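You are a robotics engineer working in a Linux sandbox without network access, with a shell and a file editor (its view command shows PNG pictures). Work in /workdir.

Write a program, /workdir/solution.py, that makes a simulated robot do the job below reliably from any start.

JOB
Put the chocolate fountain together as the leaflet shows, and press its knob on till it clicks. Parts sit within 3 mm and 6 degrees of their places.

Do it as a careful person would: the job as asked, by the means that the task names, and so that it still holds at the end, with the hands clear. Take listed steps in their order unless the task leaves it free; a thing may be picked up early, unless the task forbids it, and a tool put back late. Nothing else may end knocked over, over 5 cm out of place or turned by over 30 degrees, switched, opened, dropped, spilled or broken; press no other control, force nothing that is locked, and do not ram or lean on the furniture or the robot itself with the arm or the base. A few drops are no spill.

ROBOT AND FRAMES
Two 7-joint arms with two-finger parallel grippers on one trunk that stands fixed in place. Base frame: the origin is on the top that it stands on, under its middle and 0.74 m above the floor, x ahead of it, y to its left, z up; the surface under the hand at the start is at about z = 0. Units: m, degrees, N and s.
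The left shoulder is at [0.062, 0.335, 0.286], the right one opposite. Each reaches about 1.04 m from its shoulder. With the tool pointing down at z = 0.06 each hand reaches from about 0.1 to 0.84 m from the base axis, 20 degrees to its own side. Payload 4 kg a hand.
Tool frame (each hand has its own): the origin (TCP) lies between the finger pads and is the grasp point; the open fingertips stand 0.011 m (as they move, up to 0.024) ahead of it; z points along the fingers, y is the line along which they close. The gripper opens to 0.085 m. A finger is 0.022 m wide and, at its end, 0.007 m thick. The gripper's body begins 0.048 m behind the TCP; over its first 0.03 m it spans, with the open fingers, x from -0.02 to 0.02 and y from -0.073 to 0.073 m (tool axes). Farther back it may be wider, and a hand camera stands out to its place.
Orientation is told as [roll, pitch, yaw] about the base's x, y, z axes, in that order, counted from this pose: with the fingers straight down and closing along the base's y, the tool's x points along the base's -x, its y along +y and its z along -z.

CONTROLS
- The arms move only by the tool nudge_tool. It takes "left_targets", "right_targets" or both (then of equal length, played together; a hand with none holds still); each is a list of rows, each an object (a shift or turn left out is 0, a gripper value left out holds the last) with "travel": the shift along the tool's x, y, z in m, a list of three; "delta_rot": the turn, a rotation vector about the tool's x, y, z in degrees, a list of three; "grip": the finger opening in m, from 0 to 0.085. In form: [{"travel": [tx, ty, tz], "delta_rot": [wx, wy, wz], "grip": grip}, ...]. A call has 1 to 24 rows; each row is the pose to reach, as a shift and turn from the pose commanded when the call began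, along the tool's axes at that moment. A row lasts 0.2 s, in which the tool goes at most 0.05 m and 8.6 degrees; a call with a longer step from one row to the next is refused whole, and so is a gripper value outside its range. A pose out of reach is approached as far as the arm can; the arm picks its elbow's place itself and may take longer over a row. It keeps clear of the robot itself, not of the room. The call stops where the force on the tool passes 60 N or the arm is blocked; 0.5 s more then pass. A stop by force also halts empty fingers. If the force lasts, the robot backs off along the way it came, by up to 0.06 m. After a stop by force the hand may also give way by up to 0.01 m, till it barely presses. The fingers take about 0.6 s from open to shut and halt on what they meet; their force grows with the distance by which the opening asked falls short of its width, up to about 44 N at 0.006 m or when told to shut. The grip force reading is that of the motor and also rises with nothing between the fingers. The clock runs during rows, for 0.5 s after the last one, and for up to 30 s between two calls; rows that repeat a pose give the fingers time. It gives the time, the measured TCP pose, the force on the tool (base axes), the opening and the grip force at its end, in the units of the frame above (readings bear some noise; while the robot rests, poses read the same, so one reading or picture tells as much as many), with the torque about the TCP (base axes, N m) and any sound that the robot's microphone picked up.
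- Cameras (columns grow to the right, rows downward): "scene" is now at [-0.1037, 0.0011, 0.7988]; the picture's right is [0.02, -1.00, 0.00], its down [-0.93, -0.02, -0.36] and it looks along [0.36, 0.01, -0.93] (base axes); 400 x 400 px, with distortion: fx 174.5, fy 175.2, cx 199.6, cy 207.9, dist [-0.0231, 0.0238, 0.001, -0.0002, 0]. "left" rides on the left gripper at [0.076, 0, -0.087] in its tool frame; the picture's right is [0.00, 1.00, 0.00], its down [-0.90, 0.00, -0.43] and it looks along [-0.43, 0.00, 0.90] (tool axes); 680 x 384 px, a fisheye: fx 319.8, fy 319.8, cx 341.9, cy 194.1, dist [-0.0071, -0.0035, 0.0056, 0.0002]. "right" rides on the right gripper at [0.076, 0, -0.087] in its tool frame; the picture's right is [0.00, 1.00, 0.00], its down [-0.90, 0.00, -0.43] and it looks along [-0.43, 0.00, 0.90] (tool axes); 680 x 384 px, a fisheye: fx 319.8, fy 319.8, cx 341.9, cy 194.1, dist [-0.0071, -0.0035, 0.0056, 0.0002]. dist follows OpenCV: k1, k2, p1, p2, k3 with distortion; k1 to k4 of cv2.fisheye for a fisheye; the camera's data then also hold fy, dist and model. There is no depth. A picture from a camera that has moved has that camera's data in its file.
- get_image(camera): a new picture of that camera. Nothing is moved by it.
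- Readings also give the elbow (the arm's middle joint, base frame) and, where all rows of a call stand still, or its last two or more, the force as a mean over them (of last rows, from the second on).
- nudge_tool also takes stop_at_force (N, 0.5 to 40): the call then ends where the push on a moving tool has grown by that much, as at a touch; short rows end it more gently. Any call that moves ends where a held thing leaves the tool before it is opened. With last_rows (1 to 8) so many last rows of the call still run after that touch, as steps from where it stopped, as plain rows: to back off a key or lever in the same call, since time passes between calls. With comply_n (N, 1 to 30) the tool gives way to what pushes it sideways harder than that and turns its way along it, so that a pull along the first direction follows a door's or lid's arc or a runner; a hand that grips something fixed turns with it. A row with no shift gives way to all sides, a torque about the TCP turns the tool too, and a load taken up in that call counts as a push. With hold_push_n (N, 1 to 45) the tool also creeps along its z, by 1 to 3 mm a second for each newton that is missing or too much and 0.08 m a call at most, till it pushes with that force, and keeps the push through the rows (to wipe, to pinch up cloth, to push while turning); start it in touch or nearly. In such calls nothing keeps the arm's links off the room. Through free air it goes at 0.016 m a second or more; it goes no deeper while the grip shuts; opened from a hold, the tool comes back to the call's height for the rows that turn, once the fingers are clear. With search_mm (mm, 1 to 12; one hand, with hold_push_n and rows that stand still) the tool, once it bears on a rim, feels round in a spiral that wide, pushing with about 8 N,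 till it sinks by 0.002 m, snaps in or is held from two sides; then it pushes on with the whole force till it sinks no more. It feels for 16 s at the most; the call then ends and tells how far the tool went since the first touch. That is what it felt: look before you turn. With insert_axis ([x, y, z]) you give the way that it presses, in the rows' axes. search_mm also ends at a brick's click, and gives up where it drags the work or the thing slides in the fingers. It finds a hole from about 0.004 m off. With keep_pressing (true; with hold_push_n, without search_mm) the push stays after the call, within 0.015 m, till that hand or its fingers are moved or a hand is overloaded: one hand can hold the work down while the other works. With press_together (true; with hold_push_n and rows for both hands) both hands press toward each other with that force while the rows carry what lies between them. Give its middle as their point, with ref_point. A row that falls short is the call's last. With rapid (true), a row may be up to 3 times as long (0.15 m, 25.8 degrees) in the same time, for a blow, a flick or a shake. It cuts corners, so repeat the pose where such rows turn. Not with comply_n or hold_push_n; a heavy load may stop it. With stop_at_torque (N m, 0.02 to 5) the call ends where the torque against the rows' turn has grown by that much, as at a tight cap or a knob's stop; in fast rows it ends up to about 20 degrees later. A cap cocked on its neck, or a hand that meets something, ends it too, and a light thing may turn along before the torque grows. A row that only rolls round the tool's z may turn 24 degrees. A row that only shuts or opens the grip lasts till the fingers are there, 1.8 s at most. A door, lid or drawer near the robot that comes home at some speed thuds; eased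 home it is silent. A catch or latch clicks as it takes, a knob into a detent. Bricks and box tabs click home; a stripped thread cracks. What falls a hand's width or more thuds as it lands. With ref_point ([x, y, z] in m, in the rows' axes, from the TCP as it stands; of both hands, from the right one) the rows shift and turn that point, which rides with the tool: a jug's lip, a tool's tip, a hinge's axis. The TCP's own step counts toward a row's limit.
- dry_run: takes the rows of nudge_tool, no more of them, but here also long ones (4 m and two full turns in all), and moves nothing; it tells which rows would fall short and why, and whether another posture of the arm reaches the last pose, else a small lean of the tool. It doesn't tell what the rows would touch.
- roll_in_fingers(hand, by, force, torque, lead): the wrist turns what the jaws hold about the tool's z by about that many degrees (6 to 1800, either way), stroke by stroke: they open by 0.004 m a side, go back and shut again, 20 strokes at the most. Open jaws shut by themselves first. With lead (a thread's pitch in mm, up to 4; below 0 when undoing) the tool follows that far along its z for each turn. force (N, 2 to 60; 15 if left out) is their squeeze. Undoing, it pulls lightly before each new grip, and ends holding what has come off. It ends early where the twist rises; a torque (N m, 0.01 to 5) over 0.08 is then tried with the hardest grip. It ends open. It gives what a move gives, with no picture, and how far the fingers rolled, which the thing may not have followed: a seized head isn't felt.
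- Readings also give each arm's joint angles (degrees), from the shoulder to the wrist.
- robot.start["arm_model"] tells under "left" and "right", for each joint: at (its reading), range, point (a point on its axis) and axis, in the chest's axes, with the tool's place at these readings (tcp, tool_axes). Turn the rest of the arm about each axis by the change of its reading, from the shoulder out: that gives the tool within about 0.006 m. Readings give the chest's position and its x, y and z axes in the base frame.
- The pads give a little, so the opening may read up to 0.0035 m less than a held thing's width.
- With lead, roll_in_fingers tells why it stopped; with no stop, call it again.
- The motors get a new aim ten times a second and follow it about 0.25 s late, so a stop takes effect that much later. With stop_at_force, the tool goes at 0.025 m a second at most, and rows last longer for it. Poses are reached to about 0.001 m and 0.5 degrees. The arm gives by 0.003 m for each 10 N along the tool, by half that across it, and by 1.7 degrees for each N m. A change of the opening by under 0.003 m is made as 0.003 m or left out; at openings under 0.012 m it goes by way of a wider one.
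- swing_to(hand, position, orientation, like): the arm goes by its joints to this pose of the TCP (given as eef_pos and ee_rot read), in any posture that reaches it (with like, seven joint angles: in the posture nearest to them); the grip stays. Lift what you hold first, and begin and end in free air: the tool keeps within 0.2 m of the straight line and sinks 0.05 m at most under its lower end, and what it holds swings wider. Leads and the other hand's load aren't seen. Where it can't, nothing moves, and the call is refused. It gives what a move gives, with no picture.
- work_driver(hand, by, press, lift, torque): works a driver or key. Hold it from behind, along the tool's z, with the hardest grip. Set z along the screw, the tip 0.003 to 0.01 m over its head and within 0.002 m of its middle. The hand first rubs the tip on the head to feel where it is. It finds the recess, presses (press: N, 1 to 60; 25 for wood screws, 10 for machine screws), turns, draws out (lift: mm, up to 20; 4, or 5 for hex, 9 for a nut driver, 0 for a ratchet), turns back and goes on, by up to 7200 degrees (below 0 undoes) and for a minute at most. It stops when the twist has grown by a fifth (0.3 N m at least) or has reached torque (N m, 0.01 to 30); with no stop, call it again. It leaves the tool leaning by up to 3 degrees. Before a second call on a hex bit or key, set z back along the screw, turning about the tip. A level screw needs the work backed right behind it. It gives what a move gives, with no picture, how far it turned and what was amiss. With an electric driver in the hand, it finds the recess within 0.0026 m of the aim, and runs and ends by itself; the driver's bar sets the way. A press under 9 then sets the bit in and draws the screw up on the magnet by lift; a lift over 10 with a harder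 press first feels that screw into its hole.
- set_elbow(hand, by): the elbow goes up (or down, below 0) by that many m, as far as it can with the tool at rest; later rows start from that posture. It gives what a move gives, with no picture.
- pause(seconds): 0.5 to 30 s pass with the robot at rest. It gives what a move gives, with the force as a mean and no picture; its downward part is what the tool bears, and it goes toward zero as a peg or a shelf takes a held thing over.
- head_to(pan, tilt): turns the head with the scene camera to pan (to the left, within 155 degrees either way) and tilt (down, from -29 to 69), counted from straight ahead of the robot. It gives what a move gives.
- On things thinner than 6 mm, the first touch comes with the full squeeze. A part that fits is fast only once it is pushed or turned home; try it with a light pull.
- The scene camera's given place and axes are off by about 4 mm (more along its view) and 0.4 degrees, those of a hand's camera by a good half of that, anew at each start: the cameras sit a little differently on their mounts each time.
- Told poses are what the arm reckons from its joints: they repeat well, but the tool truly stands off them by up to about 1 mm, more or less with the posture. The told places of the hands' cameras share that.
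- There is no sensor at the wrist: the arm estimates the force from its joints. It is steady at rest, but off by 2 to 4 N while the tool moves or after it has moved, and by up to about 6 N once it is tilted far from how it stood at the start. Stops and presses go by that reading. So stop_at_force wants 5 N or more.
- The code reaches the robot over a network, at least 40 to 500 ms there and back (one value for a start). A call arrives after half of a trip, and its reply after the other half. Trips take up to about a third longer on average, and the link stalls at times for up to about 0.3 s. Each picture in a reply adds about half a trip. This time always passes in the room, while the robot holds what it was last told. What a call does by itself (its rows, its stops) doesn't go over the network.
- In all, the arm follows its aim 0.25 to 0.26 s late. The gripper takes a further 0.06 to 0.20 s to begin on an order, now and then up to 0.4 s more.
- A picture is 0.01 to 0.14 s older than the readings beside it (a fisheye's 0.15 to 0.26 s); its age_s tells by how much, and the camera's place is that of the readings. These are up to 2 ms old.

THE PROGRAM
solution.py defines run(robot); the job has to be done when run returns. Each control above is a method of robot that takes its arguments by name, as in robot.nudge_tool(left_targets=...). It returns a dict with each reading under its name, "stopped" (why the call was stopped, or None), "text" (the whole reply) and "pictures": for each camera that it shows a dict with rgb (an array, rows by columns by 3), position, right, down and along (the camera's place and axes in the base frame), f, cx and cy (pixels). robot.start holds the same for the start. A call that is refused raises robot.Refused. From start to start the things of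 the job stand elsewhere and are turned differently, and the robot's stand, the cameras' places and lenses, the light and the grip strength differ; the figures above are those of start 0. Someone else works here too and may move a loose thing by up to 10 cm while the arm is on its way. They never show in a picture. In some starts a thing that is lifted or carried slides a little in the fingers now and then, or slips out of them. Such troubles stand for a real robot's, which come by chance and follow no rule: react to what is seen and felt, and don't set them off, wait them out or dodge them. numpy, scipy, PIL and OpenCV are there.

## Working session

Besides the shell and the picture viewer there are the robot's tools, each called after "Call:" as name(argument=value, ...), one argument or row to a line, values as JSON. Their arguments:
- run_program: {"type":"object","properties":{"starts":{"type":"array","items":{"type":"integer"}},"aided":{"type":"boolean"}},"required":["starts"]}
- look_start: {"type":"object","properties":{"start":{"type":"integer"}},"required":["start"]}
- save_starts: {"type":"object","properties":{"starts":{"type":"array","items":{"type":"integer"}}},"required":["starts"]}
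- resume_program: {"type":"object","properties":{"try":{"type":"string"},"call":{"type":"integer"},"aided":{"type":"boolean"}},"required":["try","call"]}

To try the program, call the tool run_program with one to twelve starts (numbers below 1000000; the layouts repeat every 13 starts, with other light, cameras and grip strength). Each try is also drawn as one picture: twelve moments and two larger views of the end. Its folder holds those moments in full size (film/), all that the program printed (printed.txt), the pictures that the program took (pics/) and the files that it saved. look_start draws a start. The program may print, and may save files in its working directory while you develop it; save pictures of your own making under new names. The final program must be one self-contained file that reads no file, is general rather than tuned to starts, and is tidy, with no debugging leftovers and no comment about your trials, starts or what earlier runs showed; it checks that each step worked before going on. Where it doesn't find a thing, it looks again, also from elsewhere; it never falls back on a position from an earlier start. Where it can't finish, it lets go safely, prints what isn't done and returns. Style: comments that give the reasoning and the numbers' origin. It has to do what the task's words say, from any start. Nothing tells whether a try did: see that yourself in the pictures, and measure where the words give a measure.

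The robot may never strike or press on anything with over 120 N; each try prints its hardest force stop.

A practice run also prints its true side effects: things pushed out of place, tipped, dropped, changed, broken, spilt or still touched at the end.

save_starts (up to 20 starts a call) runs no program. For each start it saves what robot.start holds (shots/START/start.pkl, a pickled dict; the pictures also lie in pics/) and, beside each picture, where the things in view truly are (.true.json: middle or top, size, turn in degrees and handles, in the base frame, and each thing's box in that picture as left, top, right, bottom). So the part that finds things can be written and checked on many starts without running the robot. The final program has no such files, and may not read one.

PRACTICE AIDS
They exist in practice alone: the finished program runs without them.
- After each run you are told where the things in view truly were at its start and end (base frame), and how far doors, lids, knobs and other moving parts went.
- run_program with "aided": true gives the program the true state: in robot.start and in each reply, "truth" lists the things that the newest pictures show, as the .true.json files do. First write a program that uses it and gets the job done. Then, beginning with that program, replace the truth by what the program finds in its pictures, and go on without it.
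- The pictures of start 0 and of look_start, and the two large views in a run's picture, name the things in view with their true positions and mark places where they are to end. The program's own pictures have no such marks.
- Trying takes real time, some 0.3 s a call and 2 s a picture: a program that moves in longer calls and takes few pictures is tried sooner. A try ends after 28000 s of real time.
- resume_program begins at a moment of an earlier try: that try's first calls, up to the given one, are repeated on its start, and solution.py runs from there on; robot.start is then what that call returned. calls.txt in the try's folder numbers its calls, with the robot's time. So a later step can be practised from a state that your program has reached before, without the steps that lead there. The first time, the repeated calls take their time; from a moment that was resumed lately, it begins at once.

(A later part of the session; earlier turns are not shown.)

```bash
cd /workdir; cat dev/p_head.py dev/p_motion.py dev/p_parts.py
```

```text
"""Puts the chocolate fountain together as its leaflet shows."""
import copy
from dataclasses import dataclass

import cv2
import numpy as np
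from scipy.optimize import least_squares
from scipy.spatial.transform import Rotation

UP = np.array([0.0, 0.0, 1.0])
FINGERS_DOWN = np.diag([-1.0, 1.0, -1.0])
CAMERA_IN_TOOL = np.array([0.076, 0.0, -0.087])
WIDE_OPEN = 0.085


class Surprise(Exception):
    """Things are not as they were seen, so the plan for this step no longer holds."""


class Stuck(Exception):
    """The job cannot go on."""


# ---------------------------------------------------------------------------
# Poses. A pose is [x, y, z, bearing, lean]. The bearing is the side on which
# the hand's camera stands (degrees from the base's x). The lean turns the hand
# about its closing line, so the pads stay parallel to an upright part; below 0
# the wrist leans away from the camera, which then stands over the part.
# ---------------------------------------------------------------------------

def heading(bearing):
    angle = np.radians(bearing)
    return np.stack([np.cos(angle), np.sin(angle), 0 * angle], -1)


def attitude(bearing, lean):
    """The tool's axes, as columns."""
    out = heading(bearing)
    lean = np.radians(lean)[..., None]
    x = np.cos(lean) * out - np.sin(lean) * UP
    z = -np.sin(lean) * out - np.cos(lean) * UP
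    return np.stack([x, np.cross(z, x), z], -1)


def axes_of(pose):
    return attitude(pose[..., 3], pose[..., 4])


def shifted(pose, by):
    return pose + np.concatenate([by, np.zeros(np.shape(by)[:-1] + (2,))], -1)


def at_height(pose, z):
    return shifted(pose, (z - pose[..., 2:3]) * UP)


def fingertip(width):
    """How far the tips stand ahead of the TCP: they swing on 0.057 m links."""
    return 0.0247 - 0.057 * (1 - np.sqrt(1 - (width / 0.114 - 0.087) ** 2))


def box_points(x, y, z, pitch=0.008):
    """Points on the faces of a box given by three ranges."""
    ticks = [np.linspace(a, b, 1 + int(np.ceil(abs(b - a) / pitch))) for a, b in (x, y, z)]
    grid = np.stack(np.meshgrid(*ticks, indexing='ij'), -1)
    skin = np.ones(grid.shape[:3], bool)
    skin[1:-1, 1:-1, 1:-1] = False
    return grid[skin]


def ring_points(radius, heights, count=20):
    ring = radius * heading(np.arange(count) * 360.0 / count)
    return np.concatenate([ring + z * UP for z in heights])


def finger_boxes(width):
    """Pad, finger and links of both fingers, and the body, as ranges in the tool frame."""
    tip, half = fingertip(width), width / 2
    one = [((-0.011, 0.011), (half, half + 0.008), (tip - 0.022, tip)),
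           ((-0.011, 0.011), (half, half + 0.014), (tip - 0.038, tip - 0.022)),
           ((-0.016, 0.016), (half + 0.003, half + 0.030), (tip - 0.058, tip - 0.038)),
           ((-0.020, 0.020), (min(half, 0.02), 0.063 + 0.12 * width), (-0.048, tip - 0.058))]
    return one + [(x, (-y[1], -y[0]), z) for x, y, z in one] + [((-0.02, 0.02), (-0.073, 0.073), (-0.095, -0.048))]


def hand_points(width):
    """The hand's skin, with the housing on its back, the camera and its bracket
    as the other hand's camera sees them, and the wrist."""
    body = [((-0.062, -0.030), (-0.025, 0.025), (-0.126, -0.084)),
            ((0.062, 0.098), (-0.020, 0.020), (-0.120, -0.086)),
            ((0.036, 0.062), (-0.012, 0.012), (-0.130, -0.106))]
    return np.concatenate([box_points(*box) for box in finger_boxes(width) + body]
                          + [ring_points(0.042, np.arange(-0.2, -0.09, 0.015))])


# ---------------------------------------------------------------------------
# What the arms must keep clear of
# ---------------------------------------------------------------------------

# The furniture round the table, as boxes (low corner, high corner), read off
# the head camera's pictures: the wall, its shelves, the counter on the right,
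# and the back of the table, where cloths lie.
FURNITURE = np.array([[[0.650, -1, -1], [2, 1, 2]],
                      [[0.440, -0.5, 0.575], [2, 0.65, 2]],
                      [[0.050, -2, -1], [2, -0.515, 0.17]],
                      [[0.400, -1, -1], [2, 1, 0.08]]])
# The robot's own fixed parts, as upright tubes (x, y, outer radius, top, inner
# radius): the arms' feet and the head's mast with its bracket.
FIXTURES = np.array([[0.06, 0.33, 0.056, 0.2, 0], [0.06, -0.33, 0.056, 0.2, 0], [-0.045, 0, 0.05, 1.0, 0],
                     [0, 0, 0.055, 0.15, 0], [0.05, 0, 0.035, 0.135, 0]])
LINK_RADIUS = 0.055


def gap_to_tubes(points, tubes):
    x, y, z = (points[..., k, None] for k in range(3))
    off_axis = np.hypot(x - tubes[:, 0], y - tubes[:, 1])
    return np.maximum(np.maximum(off_axis - tubes[:, 2], tubes[:, 4] - off_axis), z - tubes[:, 3]).min(-1)


def gap_to_room(points):
    spot = points[..., None, :]
    beyond = np.maximum(FURNITURE[:, 0] - spot, spot - FURNITURE[:, 1])
    boxes = np.linalg.norm(np.maximum(beyond, 0), axis=-1).min(-1)
    # The leaflet (0.42 m wide, 0.265 m high) leans back by 25 degrees at the
    # middle of the table's back; 3 cm all round allow for how it was put down.
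    x, y, z = np.moveaxis(points, -1, 0)
    leaflet = np.maximum.reduce([0.91 * (0.39 - x) + 0.42 * z, np.abs(y) - 0.26, z - 0.28])
    return np.minimum(boxes, leaflet)


def gap_to_all(points, tubes):
    return np.minimum(gap_to_tubes(points, np.concatenate([tubes, FIXTURES])), gap_to_room(points))


def hand_gap(poses, skin, tubes):
    """The least gap between the hand and everything else, for each pose."""
    return gap_to_all(poses[..., None, :3] + skin @ np.swapaxes(axes_of(poses), -1, -2), tubes).min(-1)


# ---------------------------------------------------------------------------
# One arm: its kinematics, and its moves
# ---------------------------------------------------------------------------

class Arm:
    SWIVELS = (-45.0, -30.0, -15.0, 0.0, 15.0, 30.0, 45.0)

    def __init__(self, robot, side):
        self.robot, self.side = robot, side
        self.sign = 1.0 if side == 'left' else -1.0
        model = robot.start['arm_model'][side]
        chest = np.array(robot.start['chest position'])
        self.model_at = np.array(model['at'])
        self.limits = np.array(model['range']).T
        self.model_points = np.array(model['point']) + chest
        self.model_axes = np.array(model['axis'])
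        self.model_axes /= np.linalg.norm(self.model_axes, axis=1)[:, None]
        self.model_tcp = np.array(model['tcp']) + chest
        self.model_tool = np.array(model['tool_axes']).T
        _, self.zero_tool, points, self.zero_axes = (a[0] for a in self.chain(np.zeros((1, 7))))
        self.shoulder = points[1]
        self.upper = points[3, 2] - points[1, 2]
        self.fore = points[5, 2] - points[3, 2]
        self.hand = np.linalg.norm(self.model_tcp - self.model_points[5])
        # Parked, the hand hangs over the table's own side, 0.1 m over the tallest part.
        self.park = np.array([0.24, 0.42 * self.sign, 0.30, 180 + 70 * self.sign, 0.0])
        self.parked = self.postures(self.park[None], np.zeros(1))[0]
        self.parked_outline = self.outline(self.parked)
        self.mount = np.zeros(6)
        self.clicked = False
        self.read(robot.start)
        self.aim_here()

    # -- kinematics, each for many postures at once

    def chain(self, joints):
        """TCP, tool axes, and each joint's point and axis."""
        turn = np.broadcast_to(np.eye(3), (len(joints), 3, 3))
        shift = np.zeros((len(joints), 3))
        points, axes = [], []
        for k, (point, axis) in enumerate(zip(self.model_points, self.model_axes)):
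            points.append(turn @ point + shift)
            axes.append(turn @ axis)
            angle = np.radians(joints[:, k] - self.model_at[k])
            turn = turn @ Rotation.from_rotvec(angle[:, None] * axis).as_matrix()
            shift = points[-1] - turn @ point
        return (turn @ self.model_tcp + shift, turn @ self.model_tool,
                np.stack(points, 1), np.stack(axes, 1))

    def follow(self, joints, poses, rounds=2):
        """The postures that reach the poses with the least joint motion, which
        is how the robot picks its elbow's place."""
        wanted = axes_of(poses)
        for _ in range(rounds):
            tcp, tool, points, axes = self.chain(joints)
            twist = 0.5 * np.cross(tool, wanted, axis=1).sum(2)
            miss = np.concatenate([poses[:, :3] - tcp, twist], 1)
            slope = np.concatenate([np.cross(axes, tcp[:, None] - points), axes], 2)
            normal = np.swapaxes(slope, 1, 2) @ slope + 1e-5 * np.eye(6)
            step = (slope @ np.linalg.solve(normal, miss[..., None]))[..., 0]
            joints = joints + np.degrees(np.clip(step, -0.5, 0.5))
        return joints

    def postures(self, poses, swivels):
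        """Postures for the poses, the elbow swung by so much from straight up."""
        tool = axes_of(poses)
        line = poses[:, :3] - self.hand * tool[:, :, 2] - self.shoulder
        span = np.linalg.norm(line, axis=1, keepdims=True)
        line = line / span
        span = np.clip(span, self.upper - self.fore + 0.01, self.upper + self.fore - 0.001)
        along = (self.upper ** 2 - self.fore ** 2 + span ** 2) / (2 * span)
        level = np.cross(UP, line)
        level /= np.linalg.norm(level, axis=1, keepdims=True) + 1e-9
        swivels = np.radians(swivels)[:, None]
        out = np.cos(swivels) * np.cross(line, level) + np.sin(swivels) * level
        elbow = along * line + np.sqrt(self.upper ** 2 - along ** 2) * out
        upper, fore = elbow / self.upper, (span * line - elbow) / self.fore
        hinge = np.cross(upper, fore)
        hinge /= np.linalg.norm(hinge, axis=1, keepdims=True)
        upper_axes, fore_axes = (np.stack([np.cross(hinge, z), hinge, z], -1) for z in (upper, fore))
        first = self.zyz(upper_axes)
        leans_back = np.abs(first[:, 2]) > 90
        first[leans_back] = first[leans_back] * [1, -1, 1] + [180, 0, 180]
        bend = np.degrees(np.arccos((upper * fore).sum(1, keepdims=True)))
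        last = self.zyz(np.swapaxes(fore_axes, 1, 2) @ tool @ self.zero_tool.T)
        joints = np.concatenate([first, bend, last], 1) * np.sign(self.zero_axes[:, 1:].sum(1))
        return self.follow((joints + 180) % 360 - 180, poses, 3)

    @staticmethod
    def zyz(turn):
        return np.degrees(np.stack([np.arctan2(turn[:, 1, 2], turn[:, 0, 2]),
                                    np.arccos(np.clip(turn[:, 2, 2], -1, 1)),
                                    np.arctan2(turn[:, 2, 1], -turn[:, 2, 0])], 1))

    def link_points(self, joints):
        """Points along the links, from the upper arm's middle to the gripper."""
        tcp, _, points, _ = self.chain(joints)
        shoulder, elbow, wrist = points[:, 1], points[:, 3], points[:, 5]
        spans = [(shoulder, elbow, (0.5, 0.75)), (elbow, wrist, (0, 0.2, 0.4, 0.6, 0.8)),
                 (wrist, tcp, (0, 0.15, 0.3))]
        return np.stack([a + t * (b - a) for a, b, parts in spans for t in parts], 1), tcp

    def outline(self, joints):
        """Points along the links and the hand, for one posture."""
        links, tcp = self.link_points(joints[None])
        return np.concatenate([links[0], (links[0, -1] + tcp) / 2, tcp])

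    def ease(self, joints, tubes, others, poses=None):
        """Rates postures: 1 with 5 cm round the links and 15 degrees to spare
        in every joint, 0 at 1 cm or 3 degrees, and below 0 if not to be used."""
        links, tcp = self.link_points(joints)
        apart = np.linalg.norm(links[:, :, None] - others, axis=-1).min(-1) - 1.5 * LINK_RADIUS
        gap = np.minimum(gap_to_all(links, tubes), apart).min(1) - LINK_RADIUS
        spare = np.minimum(joints - self.limits[0], self.limits[1] - joints).min(1)
        # A nearly straight elbow is as awkward as a joint at its stop.
        spare = np.minimum(spare, joints[:, 3] - 20)
        rating = np.minimum(np.minimum((gap - 0.01) / 0.04, (spare - 3) / 12), 1)
        if poses is not None:
            rating[np.linalg.norm(tcp - poses[:, :3], axis=1) > 0.005] = -1
        return rating

    def ease_along(self, joints, path, tubes, others):
        """The worst rating on each of many paths (along the first axis)."""
        joints, ease = joints.copy(), np.ones(len(joints))
        for poses in path:
            alive = ease > 0
            if alive.any():
                joints[alive] = self.follow(joints[alive], poses[alive])
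                ease[alive] = np.minimum(ease[alive], self.ease(joints[alive], tubes, others, poses[alive]))
        return ease

    # -- readings

    def read(self, reply):
        side = self.side
        self.clicked |= 'heard:' in reply['text'] and 'snap' in reply['text'].split('heard:')[-1]
        self.position = np.array(reply[side + '_eef_pos'])
        turn = Rotation.from_euler('xyz', reply[side + '_ee_rot'], degrees=True)
        self.axes = turn.as_matrix() @ FINGERS_DOWN
        self.force = np.array(reply[side + '_contact_force'])
        self.width = reply[side + '_gripper_width']
        self.squeeze = reply[side + '_gripper_force']
        self.joints = np.array(reply[side + '_joint angles'])
        self.stopped = reply['stopped']

    def aim_here(self):
        """Takes the measured pose as the commanded one, as the robot does after a stop."""
        self.aim_position, self.aim_axes = self.position, self.axes
        bearing = np.degrees(np.arctan2(-self.axes[0, 1], self.axes[1, 1]) + np.pi)
        lean = np.degrees(np.arctan2(-self.axes[2, 0], -self.axes[2, 2]))
        self.pose = np.r_[self.position, bearing, lean]

    def aim_at(self, pose):
        self.pose, self.aim_position, self.aim_axes = pose, pose[:3], axes_of(pose)

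    # -- moves. Rows count from the commanded pose, so that is kept track of:
    # counting from the measured one would add each move's error to the next.

    def move(self, goal, step=0.04, grip=None, **options):
        """Goes straight to a pose. Tells whether it got there without a stop."""
        start, way = self.pose, goal - self.pose
        way[3] = (way[3] + 180) % 360 - 180
        # 6 degrees a row stays under the 8.6 allowed and within half a turn a call.
        count = int(np.ceil(max(np.linalg.norm(way[:3]) / step, np.hypot(*way[3:]) / 6, 1)))
        path = start + np.linspace(0, 1, count + 1)[1:, None] * way
        for part in np.array_split(path, int(np.ceil(count / 24))):
            travel = (part[:, :3] - self.aim_position) @ self.aim_axes
            turns = Rotation.from_matrix(self.aim_axes.T @ axes_of(part)).as_rotvec(degrees=True)
            rows = [{'travel': a.tolist(), 'delta_rot': b.tolist()} for a, b in zip(travel, turns)]
            if grip is not None:
                rows[0]['grip'] = float(grip)
            self.read(self.robot.nudge_tool(**{self.side + '_targets': rows}, **options))
            if self.stopped and "on the row's line" in self.stopped:
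                done = (self.position - start[:3]) @ way[:3] / max(way[:3] @ way[:3], 1e-12)
                self.aim_at(start + done * way)
            elif self.stopped:
                self.aim_here()
            else:
                self.aim_at(part[-1])
            if self.stopped:
                return False
        return np.linalg.norm(self.position - goal[:3]) < 0.005

    def grip(self, width):
        rows = [{'travel': [0.0, 0.0, 0.0], 'grip': float(width)}]
        self.read(self.robot.nudge_tool(**{self.side + '_targets': rows}))

    def feel_for_hole(self):
        """Feels round with a held part that bears on a rim, till it sinks."""
        rows = [{'travel': [0.0, 0.0, 0.0]}] * 3
        self.read(self.robot.nudge_tool(**{self.side + '_targets': rows}, hold_push_n=8, search_mm=4,
                                        insert_axis=(-UP @ self.aim_axes).tolist()))
        self.aim_here()

    def look(self):
        # A picture is up to 0.26 s older than its camera's told place, so the arm comes to rest first.
        self.read(self.robot.pause(seconds=0.5))
        return self.robot.get_image(camera=self.side)['pictures'][self.side]

    def swing(self, pose, joints):
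        """Goes by the joints to a pose, in a given posture."""
        angles = Rotation.from_matrix(axes_of(pose) @ FINGERS_DOWN).as_euler('xyz', degrees=True)
        try:
            self.read(self.robot.swing_to(hand=self.side, position=pose[:3].tolist(),
                                          orientation=angles.tolist(), like=joints.tolist()))
        except self.robot.Refused:
            return False
        if self.stopped:
            self.aim_here()
        else:
            self.aim_at(pose)
        return not self.stopped


# ---------------------------------------------------------------------------
# The parts. All are bodies of revolution and go on the way up that they stand.
# Sizes are in mm, heights over the part's own foot, read off close pictures.
# ---------------------------------------------------------------------------

@dataclass
class Mark:
    """What shows of a part at one height: edges that are circles of these radii,
    or with `tone` a disc (first radius) that stands out from a ring round it."""
    height: float
    radii: tuple
    tone: object = None
    near_half: bool = False     # the part itself hides the far half


@dataclass(eq=False)
class Part:
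    name: str
    body: list              # upright tubes (outer radius, top, inner radius) that enclose it
    marks: list
    width: float = 0.0      # its width where it is gripped
    low: float = 0.0        # how far down the fingers reach on it
    grip: float = 0.0       # the opening to ask for; 0 squeezes with all force
    foot: float = 0.0       # a long part's radius at its foot
    at: np.ndarray = None   # where its foot is (m), once it has been found

    def __post_init__(self):
        self.body = np.array(self.body) / 1000
        self.width, self.low, self.grip = self.width / 1000, self.low / 1000, self.grip / 1000
        self.radius, self.height, _ = self.body.max(0)
        self.hull = np.concatenate([ring_points(outer, [0, top]) for outer, top, _ in self.body])
        self.opening = max(self.width + 0.016, 0.04)

    def fills(self, opening):
        """Whether the fingers stand as they do on this part; the pads give by up to 3.5 mm."""
        return max(self.width - 0.0035, self.grip + 0.0007) < opening < self.width + 0.002

    def tubes(self):
        return np.array([[*self.at[:2], outer, self.at[2] + top, inner] for outer, top, inner in self.body])

    def grasp(self, foot, bearing, lean):
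        """The hand's pose when it holds the part with its foot there. The axis
        crosses the pads 11.5 mm behind their tips, and the pads' lower corners
        (11 mm off their middle line) come down to `low`."""
        bearing, lean = np.broadcast_arrays(bearing, float(lean))
        angle = np.radians(np.abs(lean))[..., None]
        crossing = foot + (self.low + 0.011 * np.sin(angle) + 0.0115 * np.cos(angle)) * UP
        tcp = crossing - (fingertip(self.width) - 0.0115) * attitude(bearing, lean)[..., 2]
        return np.concatenate([tcp, bearing[..., None], lean[..., None]], -1)


def whiteness(image):
    """High for white plastic, and about equally low for bright but yellow wood and for slate."""
    return 2.5 * image[..., 2] - 1.5 * image[..., 0]


def coolness(image):
    """High for the slate that shows through a spacer, low for the brown spacer."""
    return image[..., 2] - image[..., 0]


def dark_warmth(image):
    """The knob is as dark as the slate boards but less blue. What is brighter
    than half the picture's white (0.67 below it, in the logarithm) doesn't count."""
    return np.clip(-3 * image[..., 0] - 2, 0, 1) * (1 + image[..., 0] - image[..., 2])


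def fountain_parts():
    """All parts, the easiest to make out first."""
    def tier(size, radius, crease):
        return Part(size + ' tier', [(radius, 15, 0), (20.5, 36, 0)],
                    [Mark(0, (radius,)), Mark(13, (crease,)), Mark(35.8, (20.5, 16.4))], 41, 20)

    def spacer():
        return Part('spacer', [(20.5, 22, 0)], [Mark(22, (20.5, 17)), Mark(22, (15, 17.5, 20), coolness)], 41, 7)

    return [Part('base', [(76, 67, 0), (70, 80, 57), (12, 112, 0)],
                 [Mark(70, (68.5,)), Mark(80, (66, 60)), Mark(94.5, (11.3,))]),
            Part('basin', [(88, 32, 64), (64, 4, 0), (21, 32, 0)],
                 [Mark(4, (65,)), Mark(29, (88,)), Mark(31.2, (85, 21, 16.8))], 42, 8),
            tier('large', 60, 45), tier('middle', 48, 37.8), tier('small', 36, 30.5), spacer(), spacer(), spacer(),
            Part('seal', [(22, 10, 0)], [Mark(10, (22, 12.4))], 44, 1.5, grip=41),
            Part('crown', [(28.5, 28, 0)], [Mark(15, (16,)), Mark(28, (28.2, 25.3))], 56.4, 12),
            Part('column', [(16, 170, 0)], [Mark(170, (16, 13.3))], 32, 145, foot=15.2),
            Part('auger', [(11, 190, 0)],
                 [Mark(189.7, (3.7,)), Mark(189.7, (3.3, 4.5, 8), whiteness),
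                  Mark(130, (7, 11.5, 17), whiteness), Mark(50, (7, 11.5, 17), whiteness)], 8, 167, foot=9),
            Part('knob', [(11, 24, 0)], [Mark(23, (10, 11.5, 16), dark_warmth), Mark(22, (10.8,))], 22, 11)]


@dataclass
class Step:
    part: str
    seat: float     # the part's foot over the base's foot when it is on (m)
    leans: tuple    # leans of the hand that suit, the best first
    sight: str      # the part of the fountain to aim by


# The leaflet's order. To take a ring far down the column, the hand has to lean
# so far that its camera passes beside the column. The basin hides all that it
# could be aimed by, but its hub is 5 mm wider all round than the base's boss.
STEPS = [Step('seal', 0.070, (-25, -15, -35, 0), 'base'),
         Step('basin', 0.080, (-25, -35, -15, 0), None),
         Step('auger', 0.094, (0, -15, -30), 'basin'),
         Step('column', 0.094, (0, -15, -30), 'basin'),
         Step('spacer', 0.112, (-56, -60), 'column'),
         Step('large tier', 0.122, (-56, -50), 'column'),
         Step('spacer', 0.158, (-50, -56), 'column'),
         Step('middle tier', 0.168, (-40, -50, -56), 'column'),
         Step('spacer', 0.204, (-40, -50, -56), 'column'),
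         Step('small tier', 0.214, (-40, -30, -50), 'column'),
         Step('crown', 0.250, (-40, -30, -50), 'column'),
         Step('knob', 0.272, (-25, -35, -15, 0), 'auger')]
```

```bash
cd /workdir; cat dev/p_plan.py
```

```text
# ---------------------------------------------------------------------------
# Planning: which hand takes a part, from which side, and in which posture
# ---------------------------------------------------------------------------

ENTRY, LOOK, PICK, LIFT, ACROSS, GATE, HOVER, SEAT = range(8)


@dataclass
class Route:
    """One way to bring a part to a goal."""
    arm: Arm
    part: Part
    goal: np.ndarray        # where the part's foot is to end
    joints: np.ndarray      # the posture to begin in
    poses: np.ndarray       # from ENTRY to SEAT
    merit: float
    stage: int = ENTRY      # the pose that the hand is at or on its way to


def between(poses, length=0.03, turn=6.0):
    """Fills in straight legs between the poses along the first axis."""
    path = [poses[:1]]
    for start, goal in zip(poses[:-1], poses[1:]):
        way = goal - start
        count = max(np.linalg.norm(way[..., :3], axis=-1).max() / length, np.abs(way[..., 3:]).max() / turn)
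        path.append(np.linspace(start, goal, 1 + int(np.ceil(count)))[1:])
    return np.concatenate(path)


class Planner:
    BEARINGS = np.arange(0.0, 360.0, 10.0)

    def __init__(self, arms, parts):
        self.arms, self.parts = arms, parts
        self.stack = parts[:1]      # the fountain so far
        self.spots = []             # flat places to put a part down on

    def loose(self):
        return [part for part in self.parts if part not in self.stack and part.at is not None]

    def tubes(self, without=None):
        found = [part.tubes() for part in self.parts if part.at is not None and part is not without]
        return np.concatenate(found + [np.zeros((0, 5))])

    def other(self, arm):
        return self.arms[arm is self.arms[0]]

    def waypoints(self, part, goal, lean, take, put):
        """The poses from ENTRY to SEAT, for bearings at which to take the part
        and to put it down."""
        clear = max(other.at[2] + other.height for other in self.loose()) + 0.025
        over, aside = clear, 0.0
        if np.allclose(goal[:2], self.stack[0].at[:2]):
            over = max(other.at[2] + other.height for other in self.stack) + 0.02
            # From the gate the camera sees the fountain's top past the part's far
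            # edge, and a long part's foot against the table beside the basin.
            aside = 0.105 if part.foot else min(part.radius + 0.035 - lean / 3000, 0.105)
        pick, seat = part.grasp(part.at, take, lean), part.grasp(goal, put, lean)
        hold = pick[..., 2:3] - part.at[2]
        # From 8 cm back along the fingers the part shows in the picture's middle.
        look = shifted(pick, -0.08 * axes_of(pick)[..., 2])
        entry = at_height(look, np.maximum(look[..., 2:3], max(clear, 0.15) + 0.03))
        hover = at_height(seat, over + hold)
        gate = shifted(hover, -aside * heading(put))
        lift = at_height(pick, clear + hold)
        return np.stack([entry, look, pick, lift, at_height(gate, max(clear, over) + hold), gate, hover, seat])

    def routes(self, arm, part, goal, lean):
        """All routes with one hand and lean that the hand and the arm have room for."""
        things, skin = self.tubes(without=part), hand_points(part.opening)
        poses = self.waypoints(part, goal, lean, self.BEARINGS, self.BEARINGS)
        gaps, usable = [], []
        for legs in (poses[:LIFT], poses[ACROSS:]):
            reach = np.linalg.norm(legs[..., :3] - arm.hand * axes_of(legs)[..., 2] - arm.shoulder, axis=-1)
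            near = (reach.min(0) > 0.25) & (reach.max(0) < 0.72)
            gaps.append(np.zeros(len(near)))
            gaps[-1][near] = np.min([hand_gap(pose[near], skin, things) for pose in between(legs[1:], 0.04)], 0)
            usable.append(np.flatnonzero(gaps[-1] > 0.003))
        take, put, swivel = (a.ravel() for a in np.meshgrid(*usable, Arm.SWIVELS))
        turn = (self.BEARINGS[put] - self.BEARINGS[take] + 180) % 360 - 180
        tried = np.flatnonzero(np.abs(turn) <= 110)
        if not len(tried):
            return []
        # Where there is much choice, a sample of it does.
        tried = np.random.default_rng(0).permutation(tried)[:1000]
        take, put, swivel, turn = (a[tried] for a in (take, put, swivel, turn))
        poses = self.waypoints(part, goal, lean, self.BEARINGS[take], self.BEARINGS[take] + turn)
        first = arm.postures(poses[ENTRY], swivel)
        ease = arm.ease_along(first, between(poses, 0.04, 8.0), things, self.other(arm).parked_outline)
        # Room for the arm and the hand counts most (up to 12 mm round the hand),
        # then little turning with the part and little swinging before.
        merit = (np.sqrt(ease.clip(0)) + (np.minimum(gaps[0][take], 0.012) + np.minimum(gaps[1][put], 0.012)) / 0.012
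                 - np.abs(turn) / 600 - np.abs(first - arm.joints).max(1) / 600)
        return [Route(arm, part, goal, first[k], poses[:, k], merit[k]) for k in np.flatnonzero(ease > 0)]

    def carry_is_clear(self, route):
        """Whether the hand and the part in it pass everything on the way across."""
        part, pick = route.part, route.poses[PICK]
        load = (ring_points(part.radius, [0.0]) + part.at - pick[:3]) @ axes_of(pick)
        skin = np.concatenate([hand_points(part.width), load])
        return hand_gap(between(route.poses[LIFT:SEAT]), skin, self.tubes(without=part)).min() > 0.012

    def best_route(self, parts, goal, leans):
        """The best route for one of the parts, or None. A later lean, and a hand
        that has to reach across the fountain, are second choices."""
        choices = [(0.15 * rank + 0.3 * (arm.sign * part.at[1] < 0), arm, part, lean)
                   for rank, lean in enumerate(leans) for arm in self.arms for part in parts]
        best = None
        for penalty, arm, part, lean in sorted(choices, key=lambda choice: choice[0]):
            if best and best.merit > 2.6 - penalty:
                break
            routes = sorted(self.routes(arm, part, goal, lean), key=lambda route: -route.merit)
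            route = next((route for route in routes[:30] if self.carry_is_clear(route)
                          and self.swings(arm, route.poses[ENTRY], route.joints)), None)
            if route:
                route.merit -= penalty
                best = route if not best or route.merit > best.merit else best
        return best

    def choose(self, step):
        parts = [part for part in self.loose() if part.name == step.part]
        return self.best_route(parts, self.stack[0].at + step.seat * UP, step.leans)

    def detour(self, step):
        """For a part that the hand can't take the way that the step needs: a route,
        with any lean, to a free spot from where it can."""
        for part in [part for part in self.loose() if part.name == step.part]:
            place, others = part.at, self.tubes(without=part)
            for spot in sorted(self.spots, key=lambda spot: np.linalg.norm(spot - place))[:6]:
                part.at = spot
                suits = gap_to_tubes(spot, others) > part.radius + 0.008 and self.choose(step)
                part.at = place
                route = self.best_route([part], spot, (0, -15, 15, -30, 30, -45, -60)) if suits else None
                if route:
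                    return route
        return None

    def swing_is_clear(self, arm, start, goal):
        """A swing turns all joints evenly. The hand gets 2 cm of room on it, also
        over parts that may stand anywhere."""
        path = np.linspace(start, goal, 2 + int(np.abs(goal - start).max() / 4))
        things = self.tubes()
        floor = 0.03 + max([0.03] + [part.height for part in self.parts if part.at is None])
        tcp, tool, _, _ = arm.chain(path)
        points = tcp[:, None] + hand_points(WIDE_OPEN)[::4] @ np.swapaxes(tool, 1, 2)
        return (gap_to_all(points, things).min() > 0.02 and points[..., 2].min() > floor
                and arm.ease(path[1:], things, self.other(arm).parked_outline).min() > 0)

    def swings(self, arm, pose, joints):
        """The swings that take an empty hand to a pose, directly or by way of
        its parking place; none if there is no clear way."""
        if self.swing_is_clear(arm, arm.joints, joints):
            return [(pose, joints)]
        if self.swing_is_clear(arm, arm.joints, arm.parked) and self.swing_is_clear(arm, arm.parked, joints):
            return [(arm.park, arm.parked), (pose, joints)]
        return []

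    def swings_near(self, arm, pose):
        """The same in whatever posture suits, and higher up if the fountain is in the way."""
        for rise in (0.0, 0.05, 0.10):
            poses = np.tile(shifted(pose, rise * UP), (len(Arm.SWIVELS), 1))
            joints = arm.postures(poses, np.array(Arm.SWIVELS))
            ease = arm.ease(joints, self.tubes(), self.other(arm).parked_outline, poses)
            for k in np.argsort(np.abs(joints - arm.joints).max(1) / 300 - ease):
                swings = self.swings(arm, poses[k], joints[k]) if ease[k] > 0 else []
                if swings:
                    return swings
        return []
```

```bash
cd /workdir; cat dev/p_job.py
```

```text
# ---------------------------------------------------------------------------
# The job
# ---------------------------------------------------------------------------

# Where the left hand looks from (the right one likewise on its side). Together
# the two see every place on the table's front from two sides or more.
VIEWPOINTS = np.array([[0.25, 0.43, 0.25, 270, -20], [0.26, 0.36, 0.25, 220, -20], [0.26, 0.27, 0.25, 250, -20],
                       [0.28, 0.21, 0.25, 320, -20], [0.23, 0.08, 0.25, 270, -20]])
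# What a loose part can stand on: the table, or one of the 10 mm boards on it.
LEVELS = (0.0, 0.01)
# How an empty hand gets back to free air from each stage of a route.
WAY_OUT = {ENTRY: [], LOOK: [ENTRY], PICK: [LOOK, ENTRY], LIFT: [LIFT, ENTRY], ACROSS: [ACROSS],
           GATE: [ACROSS], HOVER: [GATE, ACROSS], SEAT: [HOVER, GATE, ACROSS]}
# A part that has caught on a rim stands 10 mm or more over its seat; one that
# is home stops within 4 mm of it, even if it has slid in the fingers.
SEATED = 0.007
TRIES = 6


class Job:
    def __init__(self, robot):
        self.arms = [Arm(robot, 'left'), Arm(robot, 'right')]
        self.parts = fountain_parts()
        self.plan = Planner(self.arms, self.parts)

    def do(self):
        # A swing from the start pose could bring the forearm against the shelf.
        for arm in self.arms:
            arm.move(np.r_[0.27, arm.sign * max(arm.sign * arm.pose[1], 0.15), 0.30, arm.pose[3:]])
        self.survey(0)
        # Where a part has stood, other than on a peg, the table is flat.
        self.plan.spots = [part.at for part in self.plan.loose() if not part.foot]
        for step in STEPS:
            for attempt in range(1, TRIES + 1):
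                try:
                    self.install(step)
                    break
                except Surprise as what:
                    print(f'The {step.part} {what}.')
                    if attempt == TRIES:
                        raise Stuck(f'the {step.part} would not go on') from what
                    self.survey(attempt)

    def park(self, only=None):
        for arm in [only] if only else self.arms:
            if np.linalg.norm(arm.position - arm.park[:3]) > 0.01:
                swings = self.plan.swings(arm, arm.park, arm.parked)
                if not swings or not arm.swing(*swings[0]):
                    raise Stuck(f'the {arm.side} arm has no clear way back')

    # -- finding everything

    def survey(self, attempt):
        """Looks the table over with both hands; on each new attempt from other places."""
        stack = self.plan.stack
        loose = [part for part in self.parts if part not in stack]
        for part in loose:
            part.at = None
        self.park()
        views = []
        for arm in self.arms:
            for pose in VIEWPOINTS + (0, 1, -1)[attempt % 3] * np.array([0.02, 0.02, 0, 15, 0]):
                swings = self.plan.swings_near(arm, pose * [1, arm.sign, 1, arm.sign, 1])
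                if swings and all(arm.swing(*swing) for swing in swings):
                    views.append(View(arm, arm.look()))
            self.park(arm)
        if stack[0].at is None:
            calibrate(self.arms, views, self.find(views, loose, 0.002))
        self.find(views, loose, 0.0007)

    def find(self, views, loose, slack):
        """Finds the fountain by its widest part, then the loose parts; returns all that were found."""
        stack = self.plan.stack
        widest = max(stack, key=lambda part: part.radius)
        place, score = search(views, widest, [0.0 if widest.at is None else widest.at[2]], [], slack)
        if widest.at is None and score < SEEN:
            raise Stuck('the base is nowhere to be seen')
        # The more is built on it, the less of it shows, so a known place is given up only for a far better one.
        if len(stack) == 1 or score > 1.5 * settle(views, widest.marks, widest.at, 0.002, slack)[1]:
            for part in stack:
                part.at = np.r_[place[:2], (place if part.at is None else part.at)[2]]
        found = list(stack)
        for part in loose:
            place, score = search(views, part, LEVELS, found, slack)
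            part.at = place if score > SEEN else None
            if score > SEEN:
                found.append(part)
        return found

    # -- one step of the leaflet

    def install(self, step):
        route = self.plan.choose(step)
        if not route:
            self.bring(self.plan.detour(step), self.put_down)
            route = self.plan.choose(step)
        self.bring(route, lambda route: self.put_on(route, step))
        self.plan.stack.append(route.part)
        print(f'The {step.part} is on.')

    def bring(self, route, put):
        if not route:
            raise Surprise('is out of sight or of reach')
        try:
            self.take(route)
            self.carry(route, LIFT, ACROSS, GATE)
            put(route)
            route.arm.grip(route.part.opening)
        finally:
            self.withdraw(route)
        route.part.at = route.goal

    def take(self, route):
        """Brings the fingers round the part and shuts them. It may be moved at
        any time, so it is looked at on the way in, and the last stretch stops at a touch."""
        arm, part, poses = route.arm, route.part, route.poses

        def seen_off():
            off = offset([View(arm, arm.look())], part.marks, part.at)
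            if off is None or np.linalg.norm(off) > 0.004:
                raise Surprise('is no longer where it was')
            return off

        self.park(self.plan.other(arm))
        swings = self.plan.swings(arm, poses[ENTRY], route.joints)
        if not swings or not all(arm.swing(*swing) for swing in swings):
            raise Surprise('could not be reached')
        route.stage = LOOK
        arm.move(poses[LOOK], grip=part.opening)
        off = seen_off()
        poses[PICK:ACROSS, :3] += off
        part.at = part.at + off
        route.stage = PICK
        for back, options in ((0.035, {}), (0.0, {'step': 0.005, 'stop_at_force': 10})):
            if not arm.move(shifted(poses[PICK], -back * axes_of(poses[PICK])[:, 2]), **options):
                raise Surprise('was in the way of the fingers')
            # The auger's thin tip can't be made out close to the pads.
            if part.width > 0.01:
                seen_off()
        arm.grip(part.grip)
        if not part.fills(arm.width):
            raise Surprise('was not between the fingers')

    def carry(self, route, *stages):
        arm = route.arm
        for stage in stages:
            route.stage, pose = stage, route.poses[stage]
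            # The first 3 cm go slowly, to draw the part off its board or peg.
            legs = [(at_height(pose, arm.pose[2] + 0.03), 0.02), (pose, 0.04)] if stage == LIFT else [(pose, 0.04)]
            arrived = all(np.allclose(goal, arm.pose) or arm.move(goal, step) for goal, step in legs)
            if not route.part.fills(arm.width):
                raise Surprise('slipped out of the fingers')
            if not arrived:
                raise Surprise('was held up on its way')

    def aim(self, route, step):
        """Brings the part over the fountain. One camera sees both, so its own error drops out."""
        arm, part, poses = route.arm, route.part, route.poses
        hang = route.goal - poses[SEAT, :3]
        gate = View(arm, arm.look())
        for target in self.plan.stack:
            if target.name == step.sight:
                marks = [mark for mark in target.marks if target.at[2] + mark.height / 1000 > route.goal[2] - 0.02]
                off = offset([gate.without([arm.position + hang + part.hull])], marks, target.at)
                if off is None:
                    raise Surprise(f'found the {target.name} gone from its place')
                poses[HOVER:, :3] += off
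        before = arm.position
        self.carry(route, HOVER)
        # The part rides with the camera, so the two pictures show it against two backgrounds.
        gate.told_position += arm.position - before
        views = [gate, View(arm, arm.look())]
        if part.foot:
            # The auger's flights look much like its foot and score up to 0.35.
            off = offset(views, [Mark(0, (part.foot,), near_half=True)], arm.pose[:3] + hang, 0.015, least=0.35)
        else:
            off = offset(views, part.marks, arm.pose[:3] + hang)
        if off is None:
            return
        if part.foot:
            # A long part whose foot is off along the pads hangs askew: the hand leans to set it upright.
            askew = off @ heading(arm.pose[3])
            poses[HOVER:, 4] += np.degrees(askew / -hang[2])
            off = off - askew * heading(arm.pose[3])
        poses[HOVER:, :3] -= off
        self.carry(route, HOVER)

    @staticmethod
    def lower(arm, pose):
        """Lowers the held part till it rests; tells how far the hand stays over the pose."""
        arm.move(at_height(arm.pose, pose[2] - 0.015), step=0.004, stop_at_force=8)
        return arm.position[2] - pose[2]

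    def set_down(self, route, stage):
        """Lowers the part, feeling for the hole if it catches; tells whether it came to rest at the right height."""
        arm, part = route.arm, route.part
        route.stage = stage
        short = self.lower(arm, route.poses[stage])
        if short > SEATED and part.fills(arm.width):
            arm.feel_for_hole()
            short = self.lower(arm, route.poses[stage])
        return abs(short) < SEATED and part.fills(arm.width)

    @staticmethod
    def press(arm):
        """Presses the knob on, no harder than it takes; tells whether it has clicked."""
        for force in (16, 24, 32):
            if not arm.clicked:
                arm.move(shifted(arm.pose, -0.016 * UP), step=0.001, stop_at_force=force)
        return arm.clicked

    def put_on(self, route, step):
        arm, poses = route.arm, route.poses
        planned = poses.copy()
        for _ in range(3):
            poses[:], arm.clicked = planned, False
            self.aim(route, step)
            home = self.set_down(route, SEAT) and (step.part != 'knob' or self.press(arm))
            poses[HOVER] = at_height(arm.pose, poses[HOVER, 2])
            if home:
                return
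            self.carry(route, HOVER, GATE)
        raise Surprise('would not go home')

    def put_down(self, route):
        route.stage = SEAT
        self.lower(route.arm, route.poses[SEAT])

    def withdraw(self, route):
        """Takes the hand back to free air. A part that it still holds goes back to where it stood."""
        arm, part, poses = route.arm, route.part, route.poses
        if route.stage > PICK and part.fills(arm.width):
            for stage in range(max(route.stage - 1, LIFT), PICK, -1):
                arm.move(poses[stage])
            self.set_down(route, PICK)
        if route.stage >= PICK and arm.width < part.opening - 0.003:
            arm.grip(part.opening)
        for stage in WAY_OUT[route.stage]:
            if not np.allclose(poses[stage], arm.pose):
                arm.move(poses[stage])


def run(robot):
    job = Job(robot)
    for task in (job.do, job.park):
        try:
            task()
        except Stuck as why:
            left = [step.part for step in STEPS[len(job.plan.stack) - 1:]]
            print(f'Stopped, since {why}. Still to be put on: {", ".join(left) or "nothing"}.')
```

```bash
cd /workdir; cat dev/p_view.py dev/p_dev.py; cat dev/build.sh
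```

```text
# ---------------------------------------------------------------------------
# Pictures from the hands' cameras
# ---------------------------------------------------------------------------

class View:
    """One picture, with where it was taken from."""

    def __init__(self, arm, picture):
        self.arm, self.picture = arm, picture
        self.told_position = np.array(picture['position'])
        self.told_axes = Rotation.from_matrix([picture['right'], picture['down'], picture['along']])
        # In the logarithm an edge is as strong in shade as in light; the 12
        # keeps the grain of the darkest parts down.
        self.image = np.log(np.asarray(picture['rgb'], np.float32) + 12)
        self.image -= np.percentile(self.image[..., 1], 90)
        rows, columns = np.indices(self.image.shape[:2])
        inside = np.hypot(columns - picture['cx'], rows - picture['cy']) < picture['f']
        self.free = inside.astype(np.float32)
        for box in finger_boxes(arm.width):
            self.hide(arm.position + box_points(*box, pitch=0.03) @ arm.axes.T)

    def camera(self, mount=None):
        """The camera's place and axes, given how it is shifted and turned on its mount."""
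        mount = self.arm.mount if mount is None else mount
        return (self.told_position + self.told_axes.inv().apply(mount[:3]),
                (Rotation.from_rotvec(-mount[3:]) * self.told_axes).as_matrix())

    def project(self, points, mount=None):
        position, axes = self.camera(mount)
        seen, lens = (points - position) @ axes.T, self.picture
        off_axis = np.hypot(seen[..., 0], seen[..., 1]) + 1e-9
        angle = np.arctan2(off_axis, seen[..., 2])
        bent = angle * np.polyval(np.float32([*lens['dist'][::-1], 1]), np.minimum(angle, 1.2) ** 2)
        return seen[..., :2] * (bent / off_axis)[..., None] * [lens['f'], lens['fy']] + [lens['cx'], lens['cy']]

    def hide(self, points):
        """Masks what lies behind the convex body round these points."""
        hull = cv2.convexHull(self.project(points).round().astype(np.int32))
        cv2.fillConvexPoly(self.free, hull, 0)
        cv2.polylines(self.free, [hull], True, 0, 5)

    def without(self, bodies):
        """The same picture with these convex bodies masked."""
        view = copy.copy(self)
        view.free = self.free.copy()
        for points in bodies:
            view.hide(points)
        return view

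    def flat(self, xs, ys, z):
        """The picture as it falls on a level plane, and where that is in sight."""
        where = self.project(np.stack(np.broadcast_arrays(xs, ys[:, None], z), -1)).astype(np.float32)
        return (cv2.remap(self.image, where, None, cv2.INTER_LINEAR, borderMode=cv2.BORDER_REPLICATE),
                cv2.remap(self.free, where, None, cv2.INTER_LINEAR))


# ---------------------------------------------------------------------------
# Finding parts. Seen on a level plane at a mark's height, the mark is a true
# circle of known size, so one correlation tries it at every place of a grid.
# ---------------------------------------------------------------------------

# A part in plain sight bears out 0.2 to 0.6 of its marks, an empty place under 0.1.
SEEN = 0.12


def ring_weights(offsets, inner, outer):
    """Weights that average over a ring; the offsets from its middle are complex numbers, in cells."""
    ring = np.clip(np.minimum(np.abs(offsets) - inner, outer - np.abs(offsets)) + 0.5, 0, 1)
    return ring / ring.sum()


def correlate(values, weights):
    return cv2.matchTemplate(np.float32(values), np.float32(weights), cv2.TM_CCORR)


def edge_evidence(image, free, blur, line, normal):
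    """How much of a line lies on edges that run its way, and how much of it is in sight."""
    image = cv2.GaussianBlur(image, (0, 0), blur)
    dx, dy = (cv2.Sobel(image, cv2.CV_32F, *way, ksize=1) * blur for way in ((1, 0), (0, 1)))
    xx, yy, xy = (cv2.transform(a * b, np.ones((1, 3))) for a, b in ((dx, dx), (dy, dy), (dx, dy)))
    # Any clear edge counts alike, whichever side is the brighter, since steel
    # mirrors what is round it. Steps of under about 10 % fade out with the grain.
    weight = free / (2 * cv2.GaussianBlur(xx + yy, (0, 0), 2 * blur) + 0.01)
    found = correlate(np.dstack([(xx - yy) * weight, 2 * xy * weight]),
                      np.dstack([line * np.cos(2 * normal), line * np.sin(2 * normal)]))
    return np.array([found, correlate(free, line)])


def spot_evidence(tone, free, disc, surround):
    """How clearly a disc's tone stands out from its surround, against the
    unevenness of both, and how much of the disc is in sight."""
    means, unevenness = [], 0.03 ** 2
    for weights in (surround, disc):
        seen, total, squares = (correlate(free * tone ** power, weights) for power in range(3))
        means.append(total / (seen + 1e-3))
        unevenness = unevenness + np.abs(squares / (seen + 1e-3) - means[-1] ** 2)
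    step = means[1] - means[0]
    return np.array([seen * step / np.sqrt(step ** 2 + 16 * unevenness), seen])


def evidence(view, mark, xs, ys, z):
    """For a part with its foot at each place of a grid: how much of one mark
    the picture bears out, and how much of it is in sight."""
    pitch = xs[1] - xs[0]
    radii, height = np.array(mark.radii) / 1000 / pitch, z + mark.height / 1000
    to_camera = view.told_position - [xs.mean(), ys.mean(), height]
    # A pixel's width at that distance decides how fine a detail is worth taking.
    blur = max(0.7 * np.linalg.norm(to_camera) / view.picture['f'] / pitch, 0.6)
    pad = int(radii.max() + 3 + 4 * blur)
    image, free = view.flat(*(ticks[0] + pitch * np.arange(-pad, len(ticks) + pad) for ticks in (xs, ys)), height)
    offsets = np.arange(-pad, pad + 1) + 1j * np.arange(-pad, pad + 1)[:, None]
    if mark.tone:
        tone = mark.tone(cv2.GaussianBlur(image, (0, 0), 1.5 * blur))
        return spot_evidence(tone, free, ring_weights(offsets, -1, radii[0]), ring_weights(offsets, *radii[1:]))
    line = np.mean([ring_weights(offsets, radius - 0.5, radius + 0.5) for radius in radii], 0)
    if mark.near_half:
        line *= 2 * (offsets.real * to_camera[0] + offsets.imag * to_camera[1] > 0)
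    return edge_evidence(image, free, blur, line, np.angle(offsets))


def ticks_round(centre, reach, pitch):
    steps = np.arange(-np.ceil(reach / pitch), np.ceil(reach / pitch) + 1)
    return centre[0] + pitch * steps, centre[1] + pitch * steps


def peak(score, xs, ys):
    """The best place, to a fraction of a cell, and its score."""
    row, column = np.unravel_index(np.argmax(score), score.shape)
    place = []
    for line, k, ticks in ((score[row], column, xs), (score[:, column], row, ys)):
        a, b, c = line[k - 1:k + 2] if 0 < k < len(line) - 1 else (0, 1, 0)
        place.append(ticks[k] + (ticks[1] - ticks[0]) * 0.5 * (a - c) / min(a - 2 * b + c, -1e-9))
    return np.array(place), score[row, column]


def match(views, marks, xs, ys, z, slack=0.0):
    """The share of a part's marks that the views bear out, for each place of a
    grid. Each view may be off by the slack. What is hardly in sight counts little."""
    cells = 1 + 2 * int(round(slack / (xs[1] - xs[0])))
    found = np.zeros((len(marks), len(ys), len(xs)))
    seen = found + 0.25 * np.sqrt(len(views))
    for view in views:
        # Farther than 0.25 m to its side, a camera sees things too slantwise.
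        rows = np.abs(ys - view.told_position[1]) < 0.25
        for k, mark in enumerate(marks if rows.any() else []):
            more, in_sight = evidence(view, mark, xs, ys[rows], z)
            found[k, rows] += cv2.dilate(more, np.ones((cells, cells)))
            seen[k, rows] += in_sight
    # By the roots, a part with all its marks beats one that shares a few clear ones with it.
    return np.sqrt((found / seen).clip(0)).mean(0) ** 2


def settle(views, marks, near, reach=0.007, slack=0.0):
    """Where a part's foot fits best round a guess, and how well."""
    xs, ys = ticks_round(near, reach, 0.0007)
    place, score = peak(match(views, marks, xs, ys, near[2], slack), xs, ys)
    return np.r_[place, near[2]], score


def offset(views, marks, expected, reach=0.007, least=SEEN):
    """How far a part stands from where it is expected, or None if it isn't there.
    A camera tells only the line that it lies on; the nearest point of that is taken."""
    place, score = settle(views, marks, expected, reach)
    sight = place + marks[0].height / 1000 * UP - views[-1].told_position
    off = place - expected
    off -= sight * (off @ sight) / (sight @ sight)
    return off * [1, 1, 0] if score > least else None


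def search(views, part, levels, others, slack):
    """Where on the table a part fits best, clear of the others, and how well."""
    def room(x, y):
        """A tier's skirt can reach 8 mm over a lower part."""
        return np.all([np.hypot(x - other.at[0], y - other.at[1]) > other.radius + part.radius - 0.008
                       for other in others], 0)

    xs, ys = np.arange(0.06, 0.41, 0.0025), np.arange(-0.5, 0.5, 0.0025)
    finds, views = [], [view.without([other.at + other.hull for other in others]) for view in views]
    for z in levels:
        score = match(views, part.marks, xs, ys, z, 0.002) * room(xs, ys[:, None])
        for _ in range(3):
            place, _ = peak(score, xs, ys)
            score[np.hypot(xs - place[0], ys[:, None] - place[1]) < 0.012] = 0
            place, fit = settle(views, part.marks, np.r_[place, z], slack=slack)
            finds.append((place, fit * room(*place[:2])))
    # In doubt a part stands on a board rather than beside it.
    return max(finds, key=lambda find: find[1] * (1 + 10 * find[0][2]))


def calibrate(arms, views, parts):
    """Finds how the cameras sit on their mounts: so that all views agree on
    where the parts stand. Left alone, they differ by up to 5 mm."""
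    parts = [part for part in parts if part.radius > 0.012]
    middles = np.array([np.mean([mark.height for mark in part.marks]) / 1000 * UP for part in parts])
    likely = np.tile([0.002, 0.002, 0.004, *np.radians([0.22] * 3)], len(arms))

    def unpack(values):
        places = np.array([part.at for part in parts])
        places[:, :2] += 0.001 * values[len(likely):].reshape(-1, 2)
        return dict(zip(arms, (values[:len(likely)] * likely).reshape(-1, 6))), places

    def misses(values):
        mounts, places = unpack(values)
        pixels = [view.project((places + middles)[seen], mounts[view.arm]) - where for view, seen, where in sightings]
        return np.concatenate([np.concatenate(pixels).ravel() / 0.4, values[:len(likely)], values[len(likely):] / 10])

    for reach in (0.007, 0.004, 0.003):
        sightings = []
        for view in views:
            places, scores = map(np.array, zip(*(settle([view], part.marks, part.at, reach) for part in parts)))
            sightings.append((view, scores > 0.25, view.project(places + middles)[scores > 0.25]))
        guess = np.r_[np.concatenate([arm.mount for arm in arms]) / likely, np.zeros(2 * len(parts))]
        fit = least_squares(misses, guess, loss='soft_l1')
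        mounts, places = unpack(fit.x)
        for arm in arms:
            arm.mount = mounts[arm]
        for part, place in zip(parts, places):
            part.at = place


import pickle, sys
np.set_printoptions(suppress=True, linewidth=200, precision=1)
TRUE = {'base': 'chocolate fountain base', 'seal': 'orange seal ring', 'basin': 'fountain basin', 'auger': 'auger', 'column': 'fountain column',
        'spacer': 'spacer ring', 'large tier': 'large tier', 'middle tier': 'middle tier', 'small tier': 'small tier', 'crown': 'fountain crown', 'knob': 'auger knob'}
class D: n = 0; step = 'none'; route = None; truth = []; t = 0; seen = {}; f = open('log.txt', 'w'); job = None
def log(*a): print('t%.0f' % D.t, *a, file=D.f, flush=True)
def things(reply):
    t = reply.get('truth') or []
    return t['things'] if isinstance(t, dict) else t
def wrap(cls, name):
    def deco(fn):
        old = getattr(cls, name) if isinstance(cls, type) else cls[name]
        new = lambda *a, **k: fn(old, *a, **k)
        if isinstance(cls, type): setattr(cls, name, staticmethod(new) if isinstance(cls.__dict__[name], staticmethod) else new)
        else: cls[name] = new
    return deco
@wrap(Arm, 'read')
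def _(old, s, reply):
    old(s, reply); D.t = reply['t']
    extra = [l[:160] for l in reply['text'].split('\n') if l.startswith('heard')]
    if s.stopped or extra: log('   ', s.side[0], s.position * 1000, 'F', s.force, 'w', s.width, (s.stopped or '')[:70], extra)
@wrap(Arm, 'look')
def _(old, s):
    s.read(s.robot.pause(seconds=0.5))
    o = s.robot.get_image(camera=s.side); d = dict(o['pictures'][s.side]); D.truth = things(o)
    tag = 'survey' if D.route is None else D.step.replace(' ', '') + '_' + 'entry look pick lift across gate hover seat'.split()[D.route.stage]
    d.update(tcp=s.position.copy(), Rt=s.axes.copy(), w=s.width, side=s.side, truth=D.truth, pose=s.pose.copy(), mount=s.mount.copy())
    pickle.dump(d, open('shot_%03d_%s.pkl' % (D.n, tag), 'wb')); D.n += 1; D.tag = '%03d_%s' % (D.n - 1, tag)
    for name in {x['name'] for x in D.truth}:
        now = [x for x in D.truth if x['name'] == name]
        D.seen[name] = now if name != 'spacer ring' or D.route is not None else D.seen.get(name, []) + now
    return o['pictures'][s.side]
def true_err(part, place):
    c = [(np.array(x['centre']) - part.height / 2 * UP, x.get('tilt')) for x in D.seen.get(TRUE[part.name], [])]
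    if not c: return ''
    at, tilt = min(c, key=lambda a: np.linalg.norm(a[0] - place))
    return 'err %s%s' % ((place - at) * 1000, ' tilt %s' % tilt if tilt else '')
@wrap(globals(), 'offset')
def _(old, views, marks, expected, reach=0.007, **k):
    off = old(views, marks, expected, reach, **k); place, score = settle(views, marks, expected, reach)
    part = next((p for p in D.job.parts if marks[0] is p.marks[0]), D.route.part)
    log('  ', D.tag, part.name, 'score %.2f' % score, 'off', None if off is None else off[:2] * 1000, true_err(part, expected + (0 if off is None else off)))
    return off
@wrap(globals(), 'search')
def _(old, views, part, *a, **k):
    r = old(views, part, *a, **k)
    log('   search', part.name, r[0] * 1000, 'score %.2f' % r[1], true_err(part, r[0]))
    return r
@wrap(Job, 'survey')
def _(old, s, *a):
    D.job = s; D.route = None; D.seen = {}; log('SURVEY', a); n = D.n; old(s, *a); log('  views', D.n - n, [np.r_[x.mount[:3] * 1000, np.degrees(x.mount[3:])] for x in s.arms])
@wrap(Job, 'bring')
def _(old, s, r, *a):
    D.route = r
    if r: D.step = r.part.name; log(D.step.upper(), r.arm.side, 'merit %.2f' % r.merit, r.poses[PICK] * [1000, 1000, 1000, 1, 1], r.poses[SEAT, 3:], 'to', r.goal * 1000)
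    return old(s, r, *a)
@wrap(Job, 'lower')
def _(old, arm, pose):
    r = old(arm, pose); log('   short %.1f' % (r * 1000)); return r
@wrap(Arm, 'grip')
def _(old, s, w):
    old(s, w)
    if w < 0.0415 and w != 0.04: log('   grip', s.width, s.squeeze)
@wrap(Arm, 'feel_for_hole')
def _(old, s):
    old(s); log('   FELT', s.position * 1000)
_print = print
def print(*a, **k):
    if 'file' not in k:
        _print('t%.0f ==' % D.t, *a, file=D.f, flush=True)
        if str(a[0]).endswith(' is on.'): return
    _print(*a, **k)
#!/bin/bash
cd /workdir; : > solution.py; for k in "$@"; do cat dev/p_$k.py >> solution.py; done; python3 -m py_compile solution.py && wc -l solution.py
```

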